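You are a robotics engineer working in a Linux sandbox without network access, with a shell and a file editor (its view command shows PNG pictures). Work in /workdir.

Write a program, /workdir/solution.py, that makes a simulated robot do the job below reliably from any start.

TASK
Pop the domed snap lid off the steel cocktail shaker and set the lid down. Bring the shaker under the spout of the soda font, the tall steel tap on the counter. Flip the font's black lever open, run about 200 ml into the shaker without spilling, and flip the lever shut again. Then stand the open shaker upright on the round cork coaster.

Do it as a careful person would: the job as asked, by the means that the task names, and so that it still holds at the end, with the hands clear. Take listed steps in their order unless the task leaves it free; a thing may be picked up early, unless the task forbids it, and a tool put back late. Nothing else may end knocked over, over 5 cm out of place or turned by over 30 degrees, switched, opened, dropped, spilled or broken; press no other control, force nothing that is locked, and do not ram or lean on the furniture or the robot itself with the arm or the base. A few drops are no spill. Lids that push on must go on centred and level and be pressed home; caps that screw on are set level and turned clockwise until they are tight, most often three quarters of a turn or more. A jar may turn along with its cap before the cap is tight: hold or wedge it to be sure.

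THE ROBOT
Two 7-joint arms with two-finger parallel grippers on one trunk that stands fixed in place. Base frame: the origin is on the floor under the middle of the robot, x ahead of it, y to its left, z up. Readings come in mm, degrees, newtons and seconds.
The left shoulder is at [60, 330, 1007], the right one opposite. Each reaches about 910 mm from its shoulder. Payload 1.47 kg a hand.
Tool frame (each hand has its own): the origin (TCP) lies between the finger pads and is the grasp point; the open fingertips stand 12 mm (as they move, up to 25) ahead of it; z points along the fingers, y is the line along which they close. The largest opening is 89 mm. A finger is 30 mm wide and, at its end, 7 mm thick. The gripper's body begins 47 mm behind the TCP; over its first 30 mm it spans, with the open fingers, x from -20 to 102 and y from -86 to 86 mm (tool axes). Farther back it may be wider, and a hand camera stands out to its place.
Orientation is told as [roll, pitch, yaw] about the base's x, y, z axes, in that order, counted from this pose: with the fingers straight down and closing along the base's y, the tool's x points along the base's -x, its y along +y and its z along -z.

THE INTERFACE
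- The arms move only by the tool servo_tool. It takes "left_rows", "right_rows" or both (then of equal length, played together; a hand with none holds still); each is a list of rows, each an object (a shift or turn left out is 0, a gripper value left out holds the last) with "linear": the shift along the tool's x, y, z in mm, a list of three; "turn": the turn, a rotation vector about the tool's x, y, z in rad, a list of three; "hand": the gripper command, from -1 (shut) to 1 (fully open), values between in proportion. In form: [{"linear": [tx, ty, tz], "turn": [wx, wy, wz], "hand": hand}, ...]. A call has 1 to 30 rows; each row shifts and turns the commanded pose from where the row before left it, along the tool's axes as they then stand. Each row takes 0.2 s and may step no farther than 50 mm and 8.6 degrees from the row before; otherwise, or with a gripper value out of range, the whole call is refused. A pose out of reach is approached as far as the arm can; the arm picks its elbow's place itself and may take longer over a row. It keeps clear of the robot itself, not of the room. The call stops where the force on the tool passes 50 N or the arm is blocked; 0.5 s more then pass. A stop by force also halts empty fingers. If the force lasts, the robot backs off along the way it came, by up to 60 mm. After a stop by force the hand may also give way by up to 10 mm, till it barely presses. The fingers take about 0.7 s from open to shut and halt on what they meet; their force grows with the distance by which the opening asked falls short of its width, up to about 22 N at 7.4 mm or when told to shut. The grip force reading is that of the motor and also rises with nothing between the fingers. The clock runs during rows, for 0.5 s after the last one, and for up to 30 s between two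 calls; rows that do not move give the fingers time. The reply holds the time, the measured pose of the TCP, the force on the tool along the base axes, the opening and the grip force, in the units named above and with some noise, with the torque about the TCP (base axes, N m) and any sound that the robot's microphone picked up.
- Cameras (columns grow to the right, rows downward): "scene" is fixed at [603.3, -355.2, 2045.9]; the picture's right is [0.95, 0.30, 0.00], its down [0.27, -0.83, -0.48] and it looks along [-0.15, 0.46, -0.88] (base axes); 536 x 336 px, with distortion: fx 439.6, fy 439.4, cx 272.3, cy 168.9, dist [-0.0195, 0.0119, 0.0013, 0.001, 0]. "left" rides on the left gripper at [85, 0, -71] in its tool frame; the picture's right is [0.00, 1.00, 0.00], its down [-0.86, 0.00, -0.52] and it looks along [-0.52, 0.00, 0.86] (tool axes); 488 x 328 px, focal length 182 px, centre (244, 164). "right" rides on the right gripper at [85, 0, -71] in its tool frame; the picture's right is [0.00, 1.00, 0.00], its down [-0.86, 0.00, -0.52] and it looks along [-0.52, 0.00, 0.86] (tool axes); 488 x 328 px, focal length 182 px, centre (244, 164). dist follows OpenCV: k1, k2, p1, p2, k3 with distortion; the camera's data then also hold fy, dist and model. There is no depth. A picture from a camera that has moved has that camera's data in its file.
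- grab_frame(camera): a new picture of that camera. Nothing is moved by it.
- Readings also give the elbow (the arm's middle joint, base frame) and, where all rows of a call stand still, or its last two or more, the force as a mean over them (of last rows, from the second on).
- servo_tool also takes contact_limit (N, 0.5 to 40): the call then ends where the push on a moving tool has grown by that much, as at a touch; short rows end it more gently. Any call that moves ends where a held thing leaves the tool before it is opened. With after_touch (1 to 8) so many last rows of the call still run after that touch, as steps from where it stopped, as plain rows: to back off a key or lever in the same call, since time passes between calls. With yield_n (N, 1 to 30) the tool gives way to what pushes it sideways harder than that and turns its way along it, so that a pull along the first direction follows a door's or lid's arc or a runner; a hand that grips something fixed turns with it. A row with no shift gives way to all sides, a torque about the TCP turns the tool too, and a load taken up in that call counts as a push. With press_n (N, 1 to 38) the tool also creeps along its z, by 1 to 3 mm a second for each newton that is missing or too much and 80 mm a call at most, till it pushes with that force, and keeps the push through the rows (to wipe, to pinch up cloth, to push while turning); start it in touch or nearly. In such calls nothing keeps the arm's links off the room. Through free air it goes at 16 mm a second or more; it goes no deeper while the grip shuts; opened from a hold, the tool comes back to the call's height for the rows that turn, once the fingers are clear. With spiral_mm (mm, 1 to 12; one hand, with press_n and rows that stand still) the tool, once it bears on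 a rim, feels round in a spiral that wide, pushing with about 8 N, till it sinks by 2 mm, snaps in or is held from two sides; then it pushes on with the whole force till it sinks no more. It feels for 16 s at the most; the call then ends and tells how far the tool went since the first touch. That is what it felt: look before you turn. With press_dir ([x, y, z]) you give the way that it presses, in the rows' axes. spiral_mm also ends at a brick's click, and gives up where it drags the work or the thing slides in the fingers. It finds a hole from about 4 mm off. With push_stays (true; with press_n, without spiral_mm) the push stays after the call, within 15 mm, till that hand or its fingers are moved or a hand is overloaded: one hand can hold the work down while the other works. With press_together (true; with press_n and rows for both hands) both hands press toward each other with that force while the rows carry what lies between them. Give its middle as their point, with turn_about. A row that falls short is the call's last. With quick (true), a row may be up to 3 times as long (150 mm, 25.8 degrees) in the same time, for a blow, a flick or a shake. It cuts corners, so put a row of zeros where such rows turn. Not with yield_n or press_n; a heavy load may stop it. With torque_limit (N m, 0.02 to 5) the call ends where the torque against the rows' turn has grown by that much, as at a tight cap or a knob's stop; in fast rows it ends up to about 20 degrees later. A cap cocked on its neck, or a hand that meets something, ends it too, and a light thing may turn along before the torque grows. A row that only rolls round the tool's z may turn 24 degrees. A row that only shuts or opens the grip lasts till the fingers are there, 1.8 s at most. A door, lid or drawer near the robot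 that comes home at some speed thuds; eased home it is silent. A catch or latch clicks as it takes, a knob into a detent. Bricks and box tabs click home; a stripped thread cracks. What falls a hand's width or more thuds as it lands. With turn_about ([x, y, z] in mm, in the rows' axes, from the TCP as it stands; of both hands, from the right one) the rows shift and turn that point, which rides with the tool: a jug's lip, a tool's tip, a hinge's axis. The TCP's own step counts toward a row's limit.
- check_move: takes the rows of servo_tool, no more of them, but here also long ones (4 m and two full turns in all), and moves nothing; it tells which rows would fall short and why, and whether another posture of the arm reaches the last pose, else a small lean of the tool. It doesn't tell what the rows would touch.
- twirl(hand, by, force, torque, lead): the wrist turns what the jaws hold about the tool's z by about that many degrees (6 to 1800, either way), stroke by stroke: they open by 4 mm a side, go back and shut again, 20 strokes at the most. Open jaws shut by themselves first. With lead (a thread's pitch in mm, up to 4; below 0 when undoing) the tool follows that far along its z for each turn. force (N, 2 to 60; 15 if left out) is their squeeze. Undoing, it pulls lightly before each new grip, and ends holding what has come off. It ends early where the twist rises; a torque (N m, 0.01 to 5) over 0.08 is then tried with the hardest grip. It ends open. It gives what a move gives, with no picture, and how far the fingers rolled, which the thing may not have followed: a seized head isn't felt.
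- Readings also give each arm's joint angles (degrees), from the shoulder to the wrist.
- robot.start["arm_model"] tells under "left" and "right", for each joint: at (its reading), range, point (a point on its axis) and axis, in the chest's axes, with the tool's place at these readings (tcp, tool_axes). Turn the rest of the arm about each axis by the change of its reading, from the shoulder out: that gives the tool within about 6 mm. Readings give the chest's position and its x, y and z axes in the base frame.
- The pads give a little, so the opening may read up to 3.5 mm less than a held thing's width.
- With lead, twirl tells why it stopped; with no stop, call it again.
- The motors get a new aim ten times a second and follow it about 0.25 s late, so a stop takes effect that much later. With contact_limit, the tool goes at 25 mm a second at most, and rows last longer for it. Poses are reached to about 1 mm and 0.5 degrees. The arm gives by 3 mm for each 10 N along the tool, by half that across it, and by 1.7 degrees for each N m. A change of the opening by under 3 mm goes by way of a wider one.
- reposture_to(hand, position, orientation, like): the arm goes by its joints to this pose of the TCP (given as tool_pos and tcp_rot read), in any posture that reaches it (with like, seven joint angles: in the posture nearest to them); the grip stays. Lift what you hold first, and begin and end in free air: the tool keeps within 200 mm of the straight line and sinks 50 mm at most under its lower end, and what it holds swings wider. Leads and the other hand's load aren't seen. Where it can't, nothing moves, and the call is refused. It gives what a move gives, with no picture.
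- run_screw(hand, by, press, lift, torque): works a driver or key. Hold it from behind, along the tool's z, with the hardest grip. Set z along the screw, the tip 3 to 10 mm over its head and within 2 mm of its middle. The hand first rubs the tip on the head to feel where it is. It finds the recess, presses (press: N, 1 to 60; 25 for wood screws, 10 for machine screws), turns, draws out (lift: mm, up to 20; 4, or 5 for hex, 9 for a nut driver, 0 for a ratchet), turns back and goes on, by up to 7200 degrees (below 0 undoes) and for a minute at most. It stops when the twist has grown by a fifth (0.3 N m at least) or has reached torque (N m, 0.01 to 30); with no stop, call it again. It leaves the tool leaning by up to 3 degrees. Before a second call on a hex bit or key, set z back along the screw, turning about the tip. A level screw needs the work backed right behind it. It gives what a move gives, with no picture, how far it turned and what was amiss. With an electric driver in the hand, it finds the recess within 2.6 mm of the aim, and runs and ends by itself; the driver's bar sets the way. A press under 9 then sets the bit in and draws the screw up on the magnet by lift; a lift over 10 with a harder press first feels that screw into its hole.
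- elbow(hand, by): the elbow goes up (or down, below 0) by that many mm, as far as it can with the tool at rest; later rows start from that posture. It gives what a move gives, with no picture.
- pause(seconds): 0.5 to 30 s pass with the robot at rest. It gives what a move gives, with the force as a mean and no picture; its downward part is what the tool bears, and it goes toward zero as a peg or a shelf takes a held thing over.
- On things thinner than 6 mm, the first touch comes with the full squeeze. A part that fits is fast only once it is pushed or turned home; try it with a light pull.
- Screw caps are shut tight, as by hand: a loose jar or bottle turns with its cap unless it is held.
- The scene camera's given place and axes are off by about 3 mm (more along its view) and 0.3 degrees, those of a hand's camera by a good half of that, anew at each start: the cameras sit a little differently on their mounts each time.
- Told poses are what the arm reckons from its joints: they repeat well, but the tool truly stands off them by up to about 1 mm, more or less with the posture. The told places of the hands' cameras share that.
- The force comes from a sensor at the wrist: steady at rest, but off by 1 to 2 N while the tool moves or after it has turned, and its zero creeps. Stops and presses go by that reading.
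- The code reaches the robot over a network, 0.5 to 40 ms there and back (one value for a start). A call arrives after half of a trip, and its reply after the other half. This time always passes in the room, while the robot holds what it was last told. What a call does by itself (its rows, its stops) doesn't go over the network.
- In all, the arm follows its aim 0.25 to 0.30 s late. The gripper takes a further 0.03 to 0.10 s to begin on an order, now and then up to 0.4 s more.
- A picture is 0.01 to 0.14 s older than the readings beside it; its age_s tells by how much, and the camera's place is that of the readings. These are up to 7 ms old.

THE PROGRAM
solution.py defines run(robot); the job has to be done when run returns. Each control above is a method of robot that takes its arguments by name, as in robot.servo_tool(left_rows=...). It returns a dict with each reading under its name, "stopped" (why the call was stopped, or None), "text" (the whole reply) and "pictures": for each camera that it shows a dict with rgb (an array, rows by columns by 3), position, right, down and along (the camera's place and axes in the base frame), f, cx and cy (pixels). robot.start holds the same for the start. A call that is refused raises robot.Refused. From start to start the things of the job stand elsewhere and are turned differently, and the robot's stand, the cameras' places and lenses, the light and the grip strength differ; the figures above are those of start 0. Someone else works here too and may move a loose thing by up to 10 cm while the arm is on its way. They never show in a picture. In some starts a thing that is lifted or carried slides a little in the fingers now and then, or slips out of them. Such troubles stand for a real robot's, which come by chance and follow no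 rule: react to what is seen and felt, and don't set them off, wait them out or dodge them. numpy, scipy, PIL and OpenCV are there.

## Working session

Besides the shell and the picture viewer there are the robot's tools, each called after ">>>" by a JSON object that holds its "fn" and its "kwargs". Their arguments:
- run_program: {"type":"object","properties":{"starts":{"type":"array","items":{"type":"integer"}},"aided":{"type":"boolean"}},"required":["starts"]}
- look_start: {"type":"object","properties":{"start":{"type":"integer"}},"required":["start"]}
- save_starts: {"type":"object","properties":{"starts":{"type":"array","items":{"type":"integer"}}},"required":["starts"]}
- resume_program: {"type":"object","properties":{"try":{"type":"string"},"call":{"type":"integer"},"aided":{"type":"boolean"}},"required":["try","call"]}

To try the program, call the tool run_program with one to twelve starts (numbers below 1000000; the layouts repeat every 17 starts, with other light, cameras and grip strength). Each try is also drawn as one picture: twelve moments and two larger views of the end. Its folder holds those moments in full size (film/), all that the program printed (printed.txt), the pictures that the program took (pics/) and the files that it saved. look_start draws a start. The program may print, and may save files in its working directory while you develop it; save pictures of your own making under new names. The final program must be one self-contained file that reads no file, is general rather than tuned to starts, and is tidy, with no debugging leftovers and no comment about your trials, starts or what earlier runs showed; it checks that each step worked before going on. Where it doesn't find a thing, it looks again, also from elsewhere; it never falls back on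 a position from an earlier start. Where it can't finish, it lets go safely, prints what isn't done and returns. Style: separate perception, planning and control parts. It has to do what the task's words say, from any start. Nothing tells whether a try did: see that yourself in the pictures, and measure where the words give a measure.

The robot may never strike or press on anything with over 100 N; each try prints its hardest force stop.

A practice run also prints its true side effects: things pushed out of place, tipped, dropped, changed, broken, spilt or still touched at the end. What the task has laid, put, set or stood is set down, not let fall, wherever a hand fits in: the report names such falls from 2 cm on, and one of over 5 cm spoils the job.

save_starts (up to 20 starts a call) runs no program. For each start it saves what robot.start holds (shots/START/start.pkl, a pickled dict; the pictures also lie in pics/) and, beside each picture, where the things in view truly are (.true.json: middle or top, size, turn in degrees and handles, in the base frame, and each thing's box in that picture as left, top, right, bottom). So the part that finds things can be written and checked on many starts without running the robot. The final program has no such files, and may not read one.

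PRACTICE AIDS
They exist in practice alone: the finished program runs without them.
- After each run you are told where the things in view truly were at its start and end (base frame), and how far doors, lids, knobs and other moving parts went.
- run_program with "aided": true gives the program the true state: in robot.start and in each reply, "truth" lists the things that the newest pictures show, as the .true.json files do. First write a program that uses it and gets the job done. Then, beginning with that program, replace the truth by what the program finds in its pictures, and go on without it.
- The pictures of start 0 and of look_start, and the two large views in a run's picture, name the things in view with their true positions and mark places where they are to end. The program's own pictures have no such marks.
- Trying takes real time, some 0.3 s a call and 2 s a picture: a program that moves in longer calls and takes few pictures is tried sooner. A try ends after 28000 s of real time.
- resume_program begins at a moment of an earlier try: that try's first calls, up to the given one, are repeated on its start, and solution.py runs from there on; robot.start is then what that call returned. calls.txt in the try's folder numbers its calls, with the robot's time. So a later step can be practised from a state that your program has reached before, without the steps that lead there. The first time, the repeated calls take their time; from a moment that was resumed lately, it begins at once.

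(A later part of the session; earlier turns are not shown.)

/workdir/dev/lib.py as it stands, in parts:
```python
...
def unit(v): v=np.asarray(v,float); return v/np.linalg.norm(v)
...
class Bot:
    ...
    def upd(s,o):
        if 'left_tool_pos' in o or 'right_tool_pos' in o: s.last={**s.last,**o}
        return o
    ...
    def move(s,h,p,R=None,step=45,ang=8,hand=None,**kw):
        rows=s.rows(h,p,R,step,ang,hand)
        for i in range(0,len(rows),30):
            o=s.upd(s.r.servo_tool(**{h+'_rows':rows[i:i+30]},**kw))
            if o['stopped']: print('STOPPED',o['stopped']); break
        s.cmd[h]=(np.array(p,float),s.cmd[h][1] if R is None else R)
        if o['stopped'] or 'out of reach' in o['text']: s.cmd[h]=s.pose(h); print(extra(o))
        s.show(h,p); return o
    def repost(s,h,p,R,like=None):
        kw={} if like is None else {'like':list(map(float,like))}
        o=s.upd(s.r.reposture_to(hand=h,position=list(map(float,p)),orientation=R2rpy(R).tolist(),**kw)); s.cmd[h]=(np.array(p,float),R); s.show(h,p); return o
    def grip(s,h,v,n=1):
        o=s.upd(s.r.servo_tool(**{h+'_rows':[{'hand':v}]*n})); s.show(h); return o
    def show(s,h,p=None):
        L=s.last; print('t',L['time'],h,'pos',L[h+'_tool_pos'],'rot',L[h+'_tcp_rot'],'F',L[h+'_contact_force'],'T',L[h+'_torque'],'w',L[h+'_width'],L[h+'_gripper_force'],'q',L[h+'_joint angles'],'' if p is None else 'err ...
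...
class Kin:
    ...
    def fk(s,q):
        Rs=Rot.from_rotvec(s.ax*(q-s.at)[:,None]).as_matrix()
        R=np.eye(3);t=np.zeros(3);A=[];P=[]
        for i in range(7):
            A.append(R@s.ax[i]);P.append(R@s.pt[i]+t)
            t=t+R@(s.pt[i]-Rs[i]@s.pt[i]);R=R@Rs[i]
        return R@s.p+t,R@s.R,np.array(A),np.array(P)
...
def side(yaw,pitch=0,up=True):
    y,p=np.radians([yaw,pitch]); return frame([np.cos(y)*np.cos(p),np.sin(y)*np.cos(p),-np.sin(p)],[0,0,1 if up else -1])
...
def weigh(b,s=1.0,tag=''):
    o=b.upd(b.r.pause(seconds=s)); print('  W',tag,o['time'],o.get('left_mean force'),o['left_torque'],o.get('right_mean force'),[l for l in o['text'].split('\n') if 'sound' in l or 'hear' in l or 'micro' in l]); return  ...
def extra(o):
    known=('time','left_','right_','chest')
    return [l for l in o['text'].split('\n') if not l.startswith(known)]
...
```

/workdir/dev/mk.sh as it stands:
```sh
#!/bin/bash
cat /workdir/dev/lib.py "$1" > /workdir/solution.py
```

View /workdir/view/a.png

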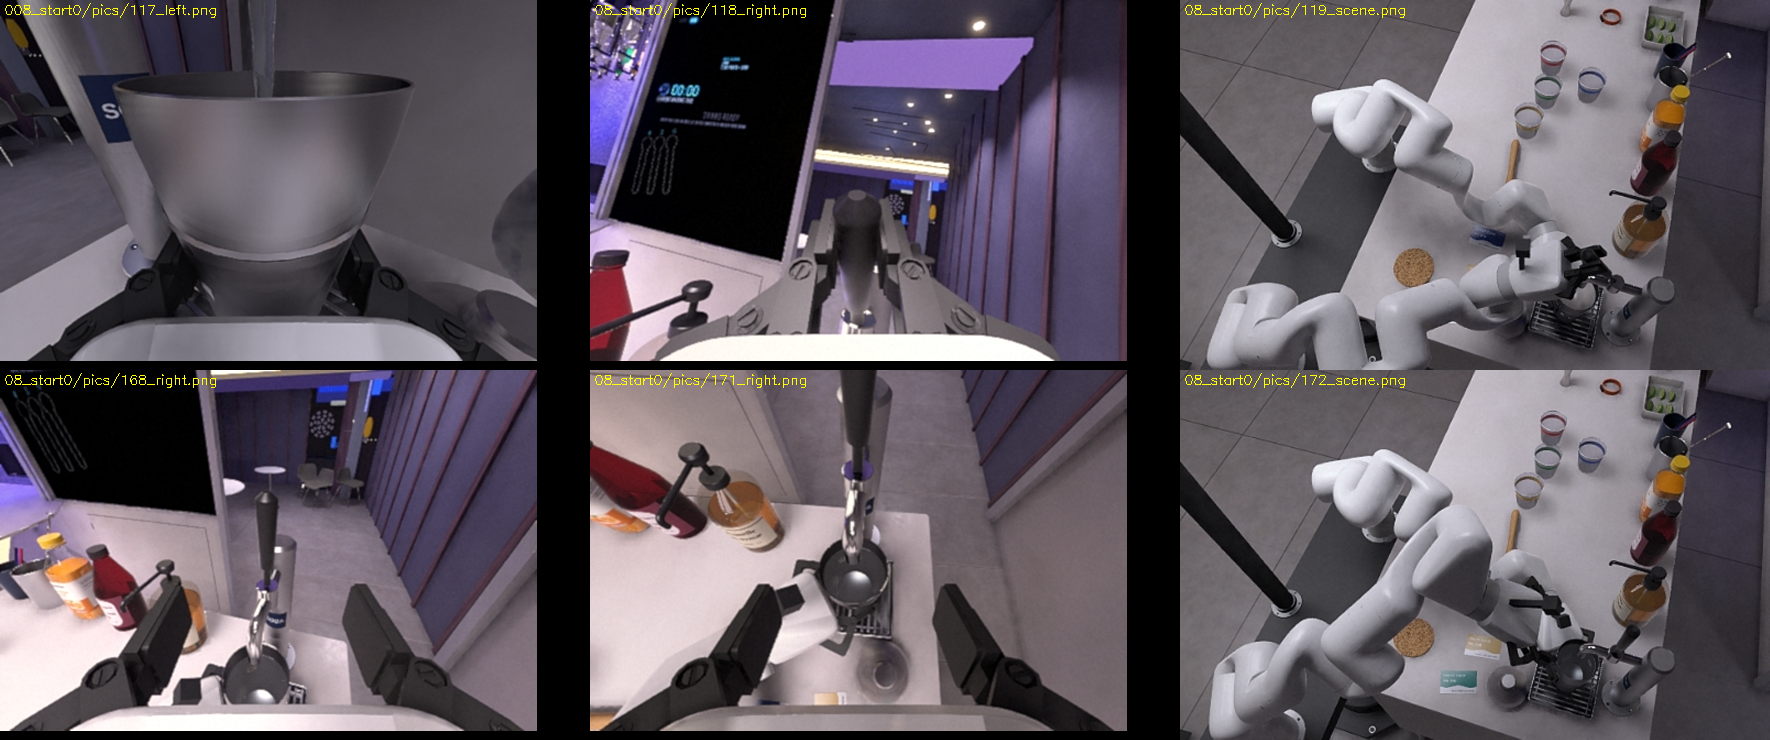

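```bash
cd /workdir; cat >> dev/lib.py <<'E'
def ikp(k,p,R,pref,W=np.array([.5,1,.5,1,1,1,.3])):
    pref=np.radians(pref); q=pref.copy(); p=np.array(p,float); Wi=1/W**2
    for it in range(80):
        a,B,A,P=k.fk(q)
        e=np.r_[p-a,200*Rot.from_matrix(R@B.T).as_rotvec()]
        J=np.vstack([np.cross(A,a-P).T,200*A.T])
        n=(pref-q)*(0.3 if it<60 else 0)
        d=n+Wi*(J.T@np.linalg.solve((J*Wi)@J.T+50*np.eye(6),e-J@n))
        d*=min(1,0.3/np.abs(d).max())
        q=np.clip(q+d,k.lo+.05,k.hi-.05)
    return q,np.linalg.norm(e)
def gop(b,h,p,R,pref):
    q,e=ikp(Kin(b.r.start,h),p,R,pref); print('plan',np.degrees(q).round(),round(e,1))
    return b.repost(h,p,R,np.degrees(q))
E
cat > dev/e6.py <<'E'
def run(robot):
    b=Bot(robot); T={}; log=[]
    def note(o):
        for t in o.get('truth',[]): T[t['name']]=t
    note(robot.start)
    def snap(c,tag):
        p=b.snap(c); note(b.o); log.append(dict(tag=tag,cam=c,pic={**p,'rgb':cv2.imencode('.png',p['rgb'])[1]},truth=b.o['truth'],state={k:v for k,v in b.last.items() if k not in('pictures','text','truth')}))
        print('  SNAP',tag,c,[(t['name'],t['centre'],t.get('tilt')) for t in b.o['truth'] if t['name'] in('cocktail shaker','coaster','shaker lid')])
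    def xy(n): return np.array([*T[n]['centre'][:2],900.])
    def radial(h,p): return np.degrees(np.arctan2(p[1]-(330 if h=='left' else -330),p[0]-60))
    Z=np.array([0,0,1.])
    try:
        F=xy('coaster')+[380,10,0]; S=xy('cocktail shaker')
        V=(F+S)/2+[-90,-70,330]; 
        gop(b,'right',V,side(radial('right',V),50),[45,5,-10,95,0,45,10]); snap('right','survey')
        Rl=side(-90,5)
        gop(b,'left',S+[0,130,280],Rl,[70,10,-100,135,70,125,-140]); snap('left','high')
        R=side(radial('right',S),55)
        b.move('right',S+300*Z-30*R[:,2],R); snap('right','over'); S=xy('cocktail shaker')
        for k in range(3):
            b.move('left',S+75*Z-110*Rl[:,2],Rl); snap('left','pre'); snap('right','pre')
            if np.linalg.norm(xy('cocktail shaker')-S)<3: break
            print('MOVED',S,xy('cocktail shaker')); S=xy('cocktail shaker'); b.move('left',b.cmd['left'][0]+100*Z)
        b.move('left',S+75*Z-2*Rl[:,2],step=5,contact_limit=3); snap('left','in')
        b.grip('left',-1); snap('left','held'); snap('right','held'); S=xy('cocktail shaker')
        K=S+209.5*Z-5*unit(R[:,2]*[1,1,0])
        b.move('right',K+35*Z,R,hand=0.3); snap('right','knob')
        b.move('right',K,R,step=10); b.grip('right',-1)
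        o=b.move('right',K+28*Z,R,step=4); print(extra(o)); snap('left','popped')
        L=F+[-128,-85,0]; d=unit(L-S); R2=side(radial('right',L),55); Kl=K-S-140*Z
        o=b.move('right',K+28*Z+130*d,R,step=25); print(extra(o))
        o=b.move('right',S+Kl+25*Z+130*d,R,step=25); print(extra(o))
        o=b.move('right',L+Kl+25*Z,R2,step=25); print(extra(o)); snap('right','lidheld')
        o=b.move('right',L+Kl-15*Z,R2,step=3,contact_limit=2)
        b.grip('right',0.6); b.move('right',L+Kl+120*Z-40*R2[:,2],R2,step=30,hand=1); snap('right','liddown')
        Rf=side(radial('right',F)+10,25); b.move('right',F+[-40,0,270]-150*Rf[:,2],Rf); snap('right','font1')
        pd=20 if np.linalg.norm(F[:2]-[60,-330])<760 else 10
        piv=F+[55,0,268]; Rr=side(radial('right',F)*0.8,pd); p0=piv+92*Z-5*Rr[:,2]
        b.move('right',p0-110*Rr[:,2],Rr); snap('right','font2'); snap('left','open')
        weigh(b,1,'on counter')
        o=b.move('left',b.cmd['left'][0]+26*Z,step=8); print(extra(o)); weigh(b,1,'lifted')
        Rt=side(radial('left',F)-20,5)
        o=b.move('left',F+101*Z-130*unit(Rt[:,2]*[1,1,0]),Rt,step=20); print(extra(o)); snap('left','carry')
        o=b.move('left',F+101*Z-2*Rt[:,2],Rt,step=15); print(extra(o)); snap('left','under'); snap('right','under')
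        b.move('right',p0,Rr,step=20); b.grip('right',-1)
        def at(a):
            Q=Rot.from_rotvec([0,-np.radians(a),0]).as_matrix(); return piv+Q@(p0-piv),Q@Rr
        def flip(a0,a1,n):
            rows=[];frm=at(a0)
            for a in np.linspace(a0,a1,n+1)[1:]:
                p,R=at(a); rows+=b.rows('right',p,R,frm=frm,ang=8.5); frm=(p,R)
            o=b.upd(robot.servo_tool(right_rows=rows)); b.cmd['right']=frm; b.show('right',frm[0]); print(extra(o)); return o
        w0=weigh(b,15,'tare')['left_mean force'][2]
        t0=flip(0,39,5)['time']; snap('left','stream')
        weigh(b,5.4-1.55-0.55); t1=flip(39,-1.5,5)['time']
        b.grip('right',0); 
        w1=weigh(b,15,'full')['left_mean force'][2]; print('RESULT ml',(w0-w1)/9.81*1000,t1-t0); snap('left','dry')
        b.move('right',p0-110*Rr[:,2],Rr,hand=1); snap('right','shut')
        C=xy('coaster'); Rc=side(radial('right',C),55)
        b.move('right',C+290*Z-50*Rc[:,2],Rc); snap('right','coaster'); C=xy('coaster')
        Rp=side(-85,5)
        o=b.move('left',F+101*Z-150*unit(Rt[:,2]*[1,1,0]),Rt,step=15); print(extra(o))
        o=b.move('left',C+101*Z+[0,110,0],Rp,step=15); print(extra(o)); snap('right','near'); C=xy('coaster')
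        o=b.move('left',C+101*Z-2*Rp[:,2],Rp,step=15); print(extra(o)); snap('right','above');snap('left','above')
        o=b.move('left',C+70*Z-2*Rp[:,2],Rp,step=2,contact_limit=3)
        b.grip('left',1); snap('left','released'); b.move('left',b.cmd['left'][0]-110*Rp[:,2],step=20); snap('left','end'); snap('right','end'); snap('scene','end')
    finally:
        pickle.dump(log,open('log.pkl','wb'))
E
dev/mk.sh dev/e6.py
```

```text
(no output)
```

>>> {"fn": "run_program", "kwargs": {"starts": [3,4,6], "aided": true}}

```text
start 3: the program ran to its end; ended at 112 s after 68 calls; force stops 0; side effects: none; picture: runs/009_start3/film.png
truly, at the start (base frame, mm): cocktail shaker middle [360.0, 170.0, 975.0], turned -90.0 degrees; coaster middle [330.0, -30.0, 903.0], turned -90.0 degrees; shaker lid middle [360.0, 170.0, 1069.0], turned -90.0 degrees; yellow-banded cup middle [490.0, 450.0, 941.0], turned -90.0 degrees; muddler middle [485.0, 300.0, 914.0], turned -82.0 degrees; green-banded cup middle [515.0, 570.0, 941.0], turned -90.0 degrees; guest card middle [470.0, -100.0, 900.0], turned 17.0 degrees; guest card middle [480.0, 100.0, 900.0], turned -1.0 degrees
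truly, at the end (base frame, mm): cocktail shaker middle [331.0, -31.0, 981.0], turned -85.0 degrees; coaster middle [331.0, -30.0, 903.0], turned -90.0 degrees; guest card middle [480.0, 100.0, 900.0], turned -1.0 degrees; guest card middle [500.0, 0.0, 900.0], turned 8.0 degrees; guest card middle [470.0, -100.0, 900.0], turned 17.0 degrees; muddler middle [485.0, 300.0, 914.0], turned -82.0 degrees; shaker lid middle [583.0, -107.0, 929.0], turned -126.0 degrees; drip tray grate middle [710.0, -20.0, 911.0], turned -90.0 degrees; yellow-banded cup middle [490.0, 450.0, 941.0], turned -90.0 degrees; soda font drip tray middle [710.0, -20.0, 909.0], turned -90.0 degrees
truly, parts that move: soda font lever turns from 0 (shut) to 40 (open) degrees: 0 at the start, 0 to 39.4 on the way, 0 at the end; syrup pump slides from 0 (shut) to 20 (open) mm: -0 at the start, -0 to -0 on the way, -0 at the end
nts allow a turn about the tool's z of: [90.0, -320.0]"]
t 103.3 left pos [330.3, 79.4, 1001.1] rot [-0.7, 85.1, 94.3] F [0.3, -0.3, -3.9] T [0.02, 0.01, -0.04] w 76.8 28.0 q [129.6, 40.9, -129.2, 166.6, 106.0, 110.5, -135.8] err 0.7
["left joints allow a turn about the tool's z of: [40.0, -310.0]"]
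  SNAP near right [('cocktail shaker', [331.0, 77.0, 1001.0], 0), ('coaster', [330.0, -30.0, 903.0], 0), ('shaker lid', [583.0, -107.0, 929.0], 0)]
t 105.5 left pos [330.4, -28.5, 1000.7] rot [-0.3, 85.1, 94.7] F [-0.1, 0.1, -4.4] T [-0.06, 0.0, 0.0] w 76.8 27.7 q [143.8, 41.7, -115.7, 161.5, 129.6, 94.7, -128.9] err 0.9
["left joints allow a turn about the tool's z of: [80.0, -310.0]"]
  SNAP above right [('cocktail shaker', [331.0, -31.0, 1001.0], 0), ('coaster', [330.0, -30.0, 903.0], 0), ('shaker lid', [583.0, -107.0, 929.0], 0)]
  SNAP above left [('cocktail shaker', [331.0, -31.0, 1001.0], 0), ('coaster', [330.0, -30.0, 903.0], 0), ('shaker lid', [583.0, -107.0, 929.0], 0)]
STOPPED stopped in row 13 (left hand): the force on the tool changed by as much as was asked; the commanded pose now lies on the row's line, as far along as the tool got
["left joints allow a turn about the tool's z of: [80.0, -320.0]", "stopped in row 13 (left hand): the force on the tool changed by as much as was asked; the commanded pose now lies on the row's line, as far along as the tool got"]
t 108.7 left pos [330.8, -29.1, 981.4] rot [-0.7, 85.1, 94.3] F [0.2, 0.1, -3.3] T [0.03, -0.02, -0.04] w 76.8 27.9 q [140.2, 38.9, -111.0, 161.5, 130.6, 95.1, -132.9] err 11.3
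t 109.7 left pos [330.9, -29.1, 981.5] rot [-0.7, 85.1, 94.4] F [-0.1, -0.1, 0.2] T [0.03, 0.0, 0.01] w 89.0 0.0 q [140.1, 38.9, -111.0, 161.5, 130.6, 95.1, -132.9] 
  SNAP released left [('cocktail shaker', [331.0, -31.0, 981.0], 0), ('coaster', [331.0, -30.0, 903.0], 0), ('shaker lid', [583.0, -107.0, 929.0], 0)]
t 111.5 left pos [320.7, 80.1, 990.7] rot [-0.7, 85.1, 94.5] F [-0.2, -0.1, 0.0] T [0.0, -0.01, 0.04] w 89.0 0.1 q [129.4, 42.2, -128.0, 168.8, 106.8, 111.6, -137.0] err 0.6
  SNAP end left [('cocktail shaker', [331.0, -31.0, 981.0], 0), ('coaster', [331.0, -30.0, 903.0], 0), ('shaker lid', [583.0, -107.0, 929.0], 0)]
  SNAP end right [('cocktail shaker', [331.0, -31.0, 981.0], 0), ('coaster', [331.0, -30.0, 903.0], 0), ('shaker lid', [583.0, -107.0, 929.0], 0)]
  SNAP end scene [('cocktail shaker', [331.0, -31.0, 981.0], 0), ('coaster', [331.0, -30.0, 903.0], 0), ('shaker lid', [583.0, -107.0, 929.0], 0)]

start 4: the program ran to its end; ended at 112 s after 68 calls; force stops 0; side effects: card was pushed out of place; picture: runs/009_start4/film.png
truly, at the start (base frame, mm): cocktail shaker middle [460.0, 120.0, 975.0], turned -90.0 degrees; coaster middle [430.0, -80.0, 903.0], turned -90.0 degrees; shaker lid middle [460.0, 120.0, 1069.0], turned -90.0 degrees; guest card middle [570.0, -150.0, 900.0], turned 17.0 degrees
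truly, at the end (base frame, mm): cocktail shaker middle [425.0, -79.0, 981.0], turned -91.0 degrees; coaster middle [430.0, -80.0, 903.0], turned -90.0 degrees; guest card middle [580.0, 50.0, 900.0], turned -1.0 degrees; shaker lid middle [573.0, -54.0, 930.0], turned -127.0 degrees; guest card middle [570.0, -150.0, 900.0], turned 17.0 degrees; guest card middle [652.0, -73.0, 900.0], turned 13.0 degrees; muddler middle [585.0, 250.0, 914.0], turned -82.0 degrees; drip tray grate middle [810.0, -70.0, 911.0], turned -90.0 degrees; yellow-banded cup middle [590.0, 400.0, 941.0], turned -90.0 degrees; soda font drip tray middle [810.0, -70.0, 909.0], turned -90.0 degrees
truly, parts that move: soda font lever turns from 0 (shut) to 40 (open) degrees: 0 at the start, 0 to 38.4 on the way, -0 at the end; syrup pump slides from 0 (shut) to 20 (open) mm: -0 at the start, -0 to -0 on the way, -0 at the end
.01, 0.06] w 88.8 0.0 q [82.0, -41.7, -27.6, 116.9, -32.5, 68.2, 24.5] err 2.0
  SNAP coaster right [('cocktail shaker', [809.0, -70.0, 1017.0], 2), ('coaster', [430.0, -80.0, 903.0], 0), ('shaker lid', [573.0, -54.0, 930.0], 1)]
t 98.8 left pos [709.8, 41.4, 1001.4] rot [1.4, 84.9, 133.2] F [-0.4, 0.5, -3.5] T [0.05, 0.03, -0.02] w 74.5 27.7 q [148.3, -42.5, -118.7, 101.3, 127.9, 22.8, -170.9] err 0.4
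["left joints allow a turn about the tool's z of: [20.0, -360.0]"]
t 103.2 left pos [430.1, 30.6, 1002.0] rot [1.4, 84.9, 96.3] F [-0.4, -0.4, -3.6] T [0.03, -0.01, 0.03] w 73.6 26.0 q [99.9, -32.5, -80.7, 144.4, 86.7, 45.6, -143.5] err 1.2
["left joints allow a turn about the tool's z of: [30.0, -310.0]"]
  SNAP near right [('cocktail shaker', [429.0, 34.0, 1021.0], 3), ('coaster', [430.0, -80.0, 903.0], 0), ('shaker lid', [573.0, -54.0, 930.0], 1)]
t 105.3 left pos [430.2, -77.7, 1001.7] rot [1.2, 84.8, 96.2] F [-0.1, 0.0, -4.5] T [-0.09, -0.02, 0.02] w 73.6 26.8 q [130.4, -29.7, -93.6, 134.2, 105.1, 38.9, -152.9] err 0.7
["left joints allow a turn about the tool's z of: [20.0, -360.0]"]
  SNAP above right [('cocktail shaker', [429.0, -74.0, 1021.0], 3), ('coaster', [430.0, -80.0, 903.0], 0), ('shaker lid', [573.0, -54.0, 930.0], 1)]
  SNAP above left [('cocktail shaker', [429.0, -74.0, 1021.0], 3), ('coaster', [430.0, -80.0, 903.0], 0), ('shaker lid', [573.0, -54.0, 930.0], 1)]
t 109.0 left pos [430.5, -78.6, 971.1] rot [1.5, 84.9, 96.3] F [0.2, -0.1, -3.8] T [-0.02, 0.01, -0.03] w 73.6 26.1 q [136.6, -33.1, -100.8, 134.0, 105.9, 39.3, -158.4] err 1.3
t 110.0 left pos [430.5, -78.8, 971.4] rot [1.4, 84.9, 96.2] F [-0.1, -0.2, 0.0] T [0.01, 0.01, 0.0] w 88.8 0.0 q [136.7, -33.1, -100.8, 134.0, 105.9, 39.3, -158.4] 
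  SNAP released left [('cocktail shaker', [425.0, -79.0, 981.0], 0), ('coaster', [430.0, -80.0, 903.0], 0), ('shaker lid', [573.0, -54.0, 930.0], 1)]
t 111.7 left pos [420.3, 30.1, 981.1] rot [0.7, 84.8, 95.6] F [0.0, -0.2, 0.3] T [0.04, 0.0, 0.0] w 88.8 0.0 q [101.9, -29.8, -84.2, 146.1, 89.6, 48.5, -147.9] err 1.7
  SNAP end left [('cocktail shaker', [425.0, -79.0, 981.0], 0), ('coaster', [430.0, -80.0, 903.0], 0), ('shaker lid', [573.0, -54.0, 930.0], 1)]
  SNAP end right [('cocktail shaker', [425.0, -79.0, 981.0], 0), ('coaster', [430.0, -80.0, 903.0], 0), ('shaker lid', [573.0, -54.0, 930.0], 1)]
  SNAP end scene [('cocktail shaker', [425.0, -79.0, 981.0], 0), ('coaster', [430.0, -80.0, 903.0], 0), ('shaker lid', [573.0, -54.0, 930.0], 1)]

start 6: the program ran to its end; ended at 112 s after 68 calls; force stops 0; side effects: none; picture: runs/009_start6/film.png
truly, at the start (base frame, mm): cocktail shaker middle [360.0, 20.0, 975.0], turned -90.0 degrees; coaster middle [330.0, -180.0, 903.0], turned -90.0 degrees; yellow-banded cup middle [490.0, 300.0, 941.0], turned -90.0 degrees; shaker lid middle [360.0, 20.0, 1069.0], turned -90.0 degrees; green-banded cup middle [515.0, 420.0, 941.0], turned -90.0 degrees; muddler middle [485.0, 150.0, 914.0], turned -82.0 degrees; red-banded cup middle [500.0, 550.0, 941.0], turned -90.0 degrees; blue-banded cup middle [630.0, 480.0, 941.0], turned -90.0 degrees
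truly, at the end (base frame, mm): cocktail shaker middle [331.0, -181.0, 981.0], turned -85.0 degrees; coaster middle [331.0, -180.0, 903.0], turned -90.0 degrees; guest card middle [480.0, -50.0, 900.0], turned -1.0 degrees; guest card middle [500.0, -150.0, 900.0], turned 8.0 degrees; guest card middle [470.0, -250.0, 900.0], turned 17.0 degrees; muddler middle [485.0, 150.0, 914.0], turned -82.0 degrees; shaker lid middle [584.0, -257.0, 929.0], turned -131.0 degrees; drip tray grate middle [710.0, -170.0, 911.0], turned -90.0 degrees; yellow-banded cup middle [490.0, 300.0, 941.0], turned -90.0 degrees; soda font drip tray middle [710.0, -170.0, 909.0], turned -90.0 degrees
truly, parts that move: soda font lever turns from 0 (shut) to 40 (open) degrees: 0 at the start, 0 to 38.6 on the way, -0 at the end; syrup pump slides from 0 (shut) to 20 (open) mm: -0 at the start, -0 to -0 on the way, -0 at the end
 turn about the tool's z of: [90.0, -320.0]"]
t 103.2 left pos [330.4, -70.0, 1001.8] rot [2.3, 84.8, 97.5] F [0.2, 0.3, -3.7] T [0.04, 0.01, -0.03] w 76.8 25.5 q [151.7, 30.7, -115.9, 155.8, 131.1, 80.9, -133.4] err 0.9
["left joints allow a turn about the tool's z of: [90.0, -310.0]"]
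  SNAP near right [('cocktail shaker', [331.0, -72.0, 1002.0], 0), ('coaster', [330.0, -180.0, 903.0], 0), ('shaker lid', [584.0, -257.0, 929.0], 0)]
t 105.5 left pos [330.6, -179.2, 1001.6] rot [2.8, 84.8, 97.9] F [0.3, 0.2, -3.6] T [0.03, 0.01, -0.03] w 76.8 25.6 q [136.8, 24.4, -88.2, 139.3, 141.6, 66.9, -136.2] err 1.5
["left joints allow a turn about the tool's z of: [80.0, -320.0]"]
  SNAP above right [('cocktail shaker', [331.0, -181.0, 1002.0], 0), ('coaster', [330.0, -180.0, 903.0], 0), ('shaker lid', [584.0, -257.0, 929.0], 0)]
  SNAP above left [('cocktail shaker', [331.0, -181.0, 1002.0], 0), ('coaster', [330.0, -180.0, 903.0], 0), ('shaker lid', [584.0, -257.0, 929.0], 0)]
STOPPED stopped in row 14 (left hand): the force on the tool changed by as much as was asked; the commanded pose now lies on the row's line, as far along as the tool got
["left joints allow a turn about the tool's z of: [70.0, -320.0]", "stopped in row 14 (left hand): the force on the tool changed by as much as was asked; the commanded pose now lies on the row's line, as far along as the tool got"]
t 108.8 left pos [330.2, -179.2, 981.2] rot [2.4, 84.9, 97.6] F [-0.1, -0.1, -3.2] T [-0.03, -0.01, 0.01] w 76.8 25.9 q [131.1, 26.2, -82.2, 139.9, 143.9, 69.8, -137.7] err 11.1
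t 109.8 left pos [330.2, -179.2, 981.4] rot [2.5, 84.9, 97.7] F [0.0, -0.3, 0.0] T [0.01, 0.0, 0.01] w 88.7 0.1 q [131.1, 26.2, -82.2, 139.9, 143.8, 69.8, -137.7] 
  SNAP released left [('cocktail shaker', [331.0, -181.0, 981.0], 0), ('coaster', [331.0, -180.0, 903.0], 0), ('shaker lid', [584.0, -257.0, 929.0], 0)]
t 111.6 left pos [321.2, -70.2, 990.4] rot [2.4, 84.8, 97.6] F [0.3, -0.3, -0.1] T [0.0, -0.01, -0.04] w 88.7 0.1 q [153.0, 29.6, -115.2, 157.2, 132.7, 80.3, -135.7] err 0.7
  SNAP end left [('cocktail shaker', [331.0, -181.0, 981.0], 0), ('coaster', [331.0, -180.0, 903.0], 0), ('shaker lid', [584.0, -257.0, 929.0], 0)]
  SNAP end right [('cocktail shaker', [331.0, -181.0, 981.0], 0), ('coaster', [331.0, -180.0, 903.0], 0), ('shaker lid', [584.0, -257.0, 929.0], 0)]
  SNAP end scene [('cocktail shaker', [331.0, -181.0, 981.0], 0), ('coaster', [331.0, -180.0, 903.0], 0), ('shaker lid', [584.0, -257.0, 929.0], 0)]
```

```bash
cd /workdir; grep -v "^\[\"[a-z]* joints allow[^\"]*\"\]$" runs/009_start4/printed.txt | sed 's/cocktail //g; s/"[a-z]* joints allow[^"]*"//' | cut -c1-210 | head -72; grep -h RESULT runs/009*/printed.txt
```

```text
plan [ 41. -10.  -9. 102.  -3.  48.   2.] 0.0
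t 3.8 right pos [545.4, -44.7, 1230.0] rot [0.3, 40.0, -149.5] F [-1.3, 0.1, 1.4] T [-0.1, -0.04, -0.08] w 88.8 0.0 q [38.3, -10.0, -6.9, 101.9, -2.5, 48.1, 1.7] err 0.5
  SNAP survey right [('shaker', [460.0, 120.0, 975.0], 0), ('coaster', [430.0, -80.0, 903.0], 0), ('shaker lid', [460.0, 120.0, 1069.0], 0)]
plan [  81.   14. -115.  118.   82.  124. -120.] 0.0
t 6.9 left pos [459.8, 249.9, 1179.5] rot [-1.5, 85.2, 88.5] F [1.4, 0.0, 0.3] T [0.05, 0.01, -0.22] w 88.8 0.1 q [78.8, 15.3, -113.0, 118.4, 82.5, 124.9, -120.7] err 0.5
  SNAP high left [('shaker', [460.0, 120.0, 975.0], 0), ('coaster', [430.0, -80.0, 903.0], 0), ('shaker lid', [460.0, 120.0, 1069.0], 0)]
t 8.5 right pos [448.9, 107.1, 1225.3] rot [0.0, 35.2, -131.8] F [-1.1, -0.3, 1.5] T [-0.09, -0.06, -0.06] w 88.8 0.1 q [45.7, -2.7, 2.6, 92.1, 0.1, 55.3, 0.1] err 0.8
  SNAP over right [('shaker', [460.0, 120.0, 975.0], 0), ('coaster', [430.0, -80.0, 903.0], 0), ('shaker lid', [460.0, 120.0, 1069.0], 0)]
t 10.0 left pos [460.1, 228.9, 984.9] rot [0.1, 85.3, 90.0] F [1.8, -0.3, 0.2] T [0.04, 0.02, -0.27] w 88.8 0.1 q [94.9, -25.8, -111.3, 132.1, 57.4, 80.5, -136.0] err 0.8
  SNAP pre left [('shaker', [460.0, 120.0, 975.0], 0), ('coaster', [430.0, -80.0, 903.0], 0), ('shaker lid', [460.0, 120.0, 1069.0], 0)]
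  SNAP pre right [('shaker', [460.0, 120.0, 975.0], 0), ('coaster', [430.0, -80.0, 903.0], 0), ('shaker lid', [460.0, 120.0, 1069.0], 0)]
t 15.0 left pos [460.0, 122.0, 975.2] rot [0.6, 85.0, 90.7] F [0.1, 0.3, -0.2] T [-0.04, 0.0, -0.04] w 88.8 0.0 q [104.6, -25.7, -104.8, 137.1, 70.1, 67.3, -139.7] err 0.0
  SNAP in left [('shaker', [460.0, 120.0, 975.0], 0), ('coaster', [430.0, -80.0, 903.0], 0), ('shaker lid', [460.0, 120.0, 1069.0], 0)]
t 16.5 left pos [459.9, 122.1, 975.2] rot [0.8, 85.0, 90.9] F [0.0, 0.6, -0.3] T [-0.06, 0.0, -0.02] w 76.7 27.7 q [104.5, -25.7, -104.8, 137.1, 70.1, 67.3, -139.7] 
  SNAP held left [('shaker', [460.0, 120.0, 975.0], 0), ('coaster', [430.0, -80.0, 903.0], 0), ('shaker lid', [460.0, 120.0, 1069.0], 0)]
  SNAP held right [('shaker', [460.0, 120.0, 975.0], 0), ('coaster', [430.0, -80.0, 903.0], 0), ('shaker lid', [460.0, 120.0, 1069.0], 0)]
t 17.6 right pos [456.5, 116.5, 1144.4] rot [0.1, 34.8, -131.7] F [-1.2, 0.3, 1.2] T [-0.14, -0.07, -0.1] w 58.0 0.1 q [45.2, -1.9, 3.2, 104.3, -0.1, 42.9, 0.2] err 0.3
  SNAP knob right [('shaker', [460.0, 120.0, 975.0], 0), ('coaster', [430.0, -80.0, 903.0], 0), ('shaker lid', [460.0, 120.0, 1069.0], 0)]
t 18.9 right pos [456.3, 116.4, 1109.7] rot [0.1, 34.8, -131.7] F [-1.0, 0.4, 1.3] T [-0.16, -0.04, -0.09] w 58.0 0.2 q [45.0, -1.6, 3.4, 109.6, -0.1, 37.2, 0.2] err 0.4
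t 20.6 right pos [456.3, 116.3, 1109.7] rot [0.1, 34.8, -131.7] F [-1.1, 0.2, 1.4] T [-0.14, -0.06, -0.09] w 35.6 28.2 q [45.0, -1.6, 3.4, 109.7, 0.0, 37.2, 0.1] 
t 22.5 right pos [456.5, 116.4, 1137.2] rot [0.1, 35.0, -131.6] F [-1.0, 0.5, 1.0] T [-0.19, -0.03, -0.1] w 35.6 27.9 q [44.8, -2.0, 3.6, 105.7, 0.0, 41.3, 0.1] err 0.4
[, 'heard: pop']
  SNAP popped left [('shaker', [460.0, 120.0, 975.0], 0), ('coaster', [430.0, -80.0, 903.0], 0), ('shaker lid', [460.0, 120.0, 1083.0], 0)]
t 24.2 right pos [538.6, 15.3, 1137.2] rot [0.2, 35.0, -131.6] F [-1.1, 0.5, 0.8] T [-0.18, -0.04, -0.12] w 35.6 27.6 q [37.9, -2.7, -4.4, 106.1, 11.9, 43.2, -21.1] err 0.4
STOPPED stopped in row 5 (right hand): the held thing left the tool; the commanded pose is now the measured one
[, 'stopped in row 5 (right hand): the held thing left the tool; the commanded pose is now the measured one']
t 25.6 right pos [539.1, 14.7, 1070.6] rot [0.2, 34.6, -131.6] F [-0.1, 0.9, -1.1] T [-0.12, -0.04, -0.08] w 0.0 22.7 q [37.6, -1.3, -3.6, 115.1, 14.5, 33.3, -24.1] err 76.1
[, 'stopped in row 5 (right hand): the held thing left the tool; the commanded pose is now the measured one']
t 28.2 right pos [678.9, -158.3, 996.8] rot [0.1, 35.3, -164.1] F [-1.1, 0.1, 1.3] T [-0.08, -0.04, -0.06] w 0.0 22.7 q [28.4, 12.1, -13.3, 112.5, 7.0, 20.6, -5.3] err 2.4
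  SNAP lidheld right [('shaker', [460.0, 120.0, 975.0], 0), ('coaster', [430.0, -80.0, 903.0], 0), ('shaker lid', [573.0, -54.0, 930.0], 1)]
t 31.6 right pos [679.2, -157.6, 956.7] rot [0.1, 35.3, -164.0] F [0.2, -0.3, 0.1] T [0.03, 0.03, 0.03] w 0.0 22.9 q [27.1, 15.3, -11.6, 115.1, 9.4, 14.8, -7.4] err 2.5
t 32.9 right pos [678.9, -157.8, 957.5] rot [0.1, 35.2, -164.0] F [0.1, -0.3, -0.2] T [0.04, 0.0, 0.02] w 71.1 0.0 q [27.1, 15.2, -11.6, 115.0, 9.4, 15.0, -7.3] 
t 34.6 right pos [656.3, -164.8, 1124.4] rot [0.1, 35.2, -164.1] F [0.1, 0.2, -0.3] T [-0.02, 0.0, -0.01] w 88.8 0.1 q [28.6, 2.2, -13.5, 103.1, 1.2, 39.6, -1.3] err 2.2
  SNAP liddown right [('shaker', [460.0, 120.0, 975.0], 0), ('coaster', [430.0, -80.0, 903.0], 0), ('shaker lid', [573.0, -54.0, 930.0], 1)]
t 36.2 right pos [650.6, -136.1, 1236.2] rot [0.4, 65.1, -150.7] F [0.0, 0.2, -0.1] T [-0.01, 0.0, -0.02] w 88.8 0.1 q [36.0, -7.0, -16.0, 112.1, 35.8, 12.3, -40.8] err 2.9
  SNAP font1 right [('shaker', [460.0, 120.0, 975.0], 0), ('coaster', [430.0, -80.0, 903.0], 0), ('shaker lid', [573.0, -54.0, 930.0], 1)]
t 38.1 right pos [754.6, -101.0, 1283.4] rot [-0.9, 80.4, -165.6] F [-0.1, 0.2, -0.5] T [0.01, -0.05, -0.03] w 88.8 0.2 q [43.7, 16.9, -24.7, 90.0, 32.9, -6.4, -24.9] err 3.8
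  SNAP font2 right [('shaker', [460.0, 120.0, 975.0], 0), ('coaster', [430.0, -80.0, 903.0], 0), ('shaker lid', [573.0, -54.0, 930.0], 1)]
  SNAP open left [('shaker', [460.0, 120.0, 975.0], 0), ('coaster', [430.0, -80.0, 903.0], 0), ('shaker lid', [573.0, -54.0, 930.0], 1)]
  W on counter 39.6 [-0.27, 0.49, -0.18] [-0.02, 0.0, 0.01] [0.04, 0.13, -0.31] []
t 41.0 left pos [459.8, 122.7, 1000.6] rot [1.1, 85.0, 91.2] F [-0.2, 0.2, -2.0] T [-0.01, -0.01, 0.0] w 76.7 27.8 q [98.0, -21.7, -98.3, 136.9, 71.7, 70.5, -136.8] err 0.9
  W lifted 42.5 [-0.14, 0.13, -2.09] [-0.05, -0.01, -0.01] [-0.01, 0.06, -0.14] []
t 45.8 left pos [722.9, 27.8, 1000.1] rot [3.0, 85.0, 135.2] F [-0.5, 0.4, -1.1] T [0.07, 0.07, 0.01] w 74.8 22.4 q [153.3, -43.8, -122.1, 97.1, 128.6, 22.3, -170.6] err 1.4
  SNAP carry left [('shaker', [723.0, 26.0, 1013.0], 2), ('coaster', [430.0, -80.0, 903.0], 0), ('shaker lid', [573.0, -54.0, 930.0], 1)]
t 48.1 left pos [810.2, -65.8, 1000.8] rot [1.9, 84.7, 133.8] F [-0.1, 0.6, -1.4] T [0.05, 0.05, -0.05] w 74.5 26.9 q [175.1, -72.9, -105.4, 57.0, 87.4, -2.5, -154.5] err 3.1
  SNAP under left [('shaker', [811.0, -68.0, 1017.0], 2), ('coaster', [430.0, -80.0, 903.0], 0), ('shaker lid', [573.0, -54.0, 930.0], 1)]
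  SNAP under right [('shaker', [810.0, -68.0, 1017.0], 2), ('coaster', [430.0, -80.0, 903.0], 0), ('shaker lid', [573.0, -54.0, 930.0], 1)]
t 50.7 right pos [858.7, -71.1, 1264.2] rot [-0.8, 80.4, -165.5] F [0.4, -0.1, -0.1] T [0.01, 0.02, 0.03] w 88.8 0.1 q [32.8, 45.0, -25.3, 51.4, 35.4, 6.6, -17.8] err 3.7
t 52.0 right pos [858.9, -71.2, 1264.1] rot [-0.8, 80.4, -165.6] F [0.6, -0.3, -0.2] T [-0.09, -0.05, 0.35] w 22.7 27.8 q [32.9, 45.1, -25.4, 51.3, 35.4, 6.6, -17.7] 
  W tare 67.5 [-0.26, 0.28, -1.43] [0.05, 0.03, -0.01] [0.39, -0.11, 0.27] []
t 69.2 right pos [801.8, -71.9, 1241.1] rot [160.7, 60.5, -5.1] F [-0.4, -0.4, 0.9] T [0.14, 0.0, 0.31] w 22.7 27.9 q [9.9, 53.4, 22.5, 65.5, -2.9, -55.1, -27.9] err 4.1
  SNAP stream left [('shaker', [810.0, -69.0, 1017.0], 2), ('coaster', [430.0, -80.0, 903.0], 0), ('shaker lid', [573.0, -54.0, 930.0], 1)]
  W  73.0 [-0.12, 0.12, -2.54] [0.07, 0.06, -0.03] [-0.58, -1.65, 0.91] []
t 74.7 right pos [858.3, -71.3, 1265.5] rot [-2.9, 79.0, -167.3] F [-12.9, -3.7, -0.3] T [0.13, -0.23, 0.05] w 22.7 27.7 q [34.3, 46.0, -29.7, 49.5, 40.2, 10.3, -19.2] err 6.3
t 76.5 right pos [858.5, -71.3, 1265.3] rot [-2.8, 78.9, -167.2] F [-0.1, -0.4, -0.2] T [0.02, -0.02, 0.06] w 44.8 0.1 q [34.4, 45.8, -29.7, 49.7, 40.1, 10.3, -19.1] 
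  W full 92.0 [-0.24, 0.27, -3.55] [0.03, 0.03, -0.01] [-0.17, -0.3, -0.23] []
RESULT ml 216.10601427115188 5.5
  SNAP dry left [('shaker', [810.0, -69.0, 1017.0], 2), ('coaster', [430.0, -80.0, 903.0], 0), ('shaker lid', [573.0, -54.0, 930.0], 1)]
t 93.5 right pos [754.4, -100.2, 1283.5] rot [-1.0, 80.3, -165.4] F [-0.1, -0.3, -0.3] T [0.03, -0.02, 0.06] w 88.8 0.2 q [45.4, 17.4, -25.8, 88.7, 40.6, -5.6, -32.0] err 3.8
  SNAP shut right [('shaker', [809.0, -70.0, 1017.0], 2), ('coaster', [430.0, -80.0, 903.0], 0), ('shaker lid', [573.0, -54.0, 930.0], 1)]
t 96.3 right pos [405.3, -96.9, 1232.5] rot [0.0, 35.5, -146.0] F [0.2, -0.6, -0.3] T [0.1, 0.01, 0.06] w 88.8 0.0 q [82.0, -41.7, -27.6, 116.9, -32.5, 68.2, 24.5] err 2.0
  SNAP coaster right [('shaker', [809.0, -70.0, 1017.0], 2), ('coaster', [430.0, -80.0, 903.0], 0), ('shaker lid', [573.0, -54.0, 930.0], 1)]
t 98.8 left pos [709.8, 41.4, 1001.4] rot [1.4, 84.9, 133.2] F [-0.4, 0.5, -3.5] T [0.05, 0.03, -0.02] w 74.5 27.7 q [148.3, -42.5, -118.7, 101.3, 127.9, 22.8, -170.9] err 0.4
t 103.2 left pos [430.1, 30.6, 1002.0] rot [1.4, 84.9, 96.3] F [-0.4, -0.4, -3.6] T [0.03, -0.01, 0.03] w 73.6 26.0 q [99.9, -32.5, -80.7, 144.4, 86.7, 45.6, -143.5] err 1.2
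  SNAP near right [('shaker', [429.0, 34.0, 1021.0], 3), ('coaster', [430.0, -80.0, 903.0], 0), ('shaker lid', [573.0, -54.0, 930.0], 1)]
t 105.3 left pos [430.2, -77.7, 1001.7] rot [1.2, 84.8, 96.2] F [-0.1, 0.0, -4.5] T [-0.09, -0.02, 0.02] w 73.6 26.8 q [130.4, -29.7, -93.6, 134.2, 105.1, 38.9, -152.9] err 0.7
  SNAP above right [('shaker', [429.0, -74.0, 1021.0], 3), ('coaster', [430.0, -80.0, 903.0], 0), ('shaker lid', [573.0, -54.0, 930.0], 1)]
  SNAP above left [('shaker', [429.0, -74.0, 1021.0], 3), ('coaster', [430.0, -80.0, 903.0], 0), ('shaker lid', [573.0, -54.0, 930.0], 1)]
t 109.0 left pos [430.5, -78.6, 971.1] rot [1.5, 84.9, 96.3] F [0.2, -0.1, -3.8] T [-0.02, 0.01, -0.03] w 73.6 26.1 q [136.6, -33.1, -100.8, 134.0, 105.9, 39.3, -158.4] err 1.3
t 110.0 left pos [430.5, -78.8, 971.4] rot [1.4, 84.9, 96.2] F [-0.1, -0.2, 0.0] T [0.01, 0.01, 0.0] w 88.8 0.0 q [136.7, -33.1, -100.8, 134.0, 105.9, 39.3, -158.4] 
  SNAP released left [('shaker', [425.0, -79.0, 981.0], 0), ('coaster', [430.0, -80.0, 903.0], 0), ('shaker lid', [573.0, -54.0, 930.0], 1)]
t 111.7 left pos [420.3, 30.1, 981.1] rot [0.7, 84.8, 95.6] F [0.0, -0.2, 0.3] T [0.04, 0.0, 0.0] w 88.8 0.0 q [101.9, -29.8, -84.2, 146.1, 89.6, 48.5, -147.9] err 1.7
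RESULT ml 193.67991845056062 5.6000000000000085
RESULT ml 216.10601427115188 5.5
RESULT ml 201.8348623853211 5.700000000000003
```

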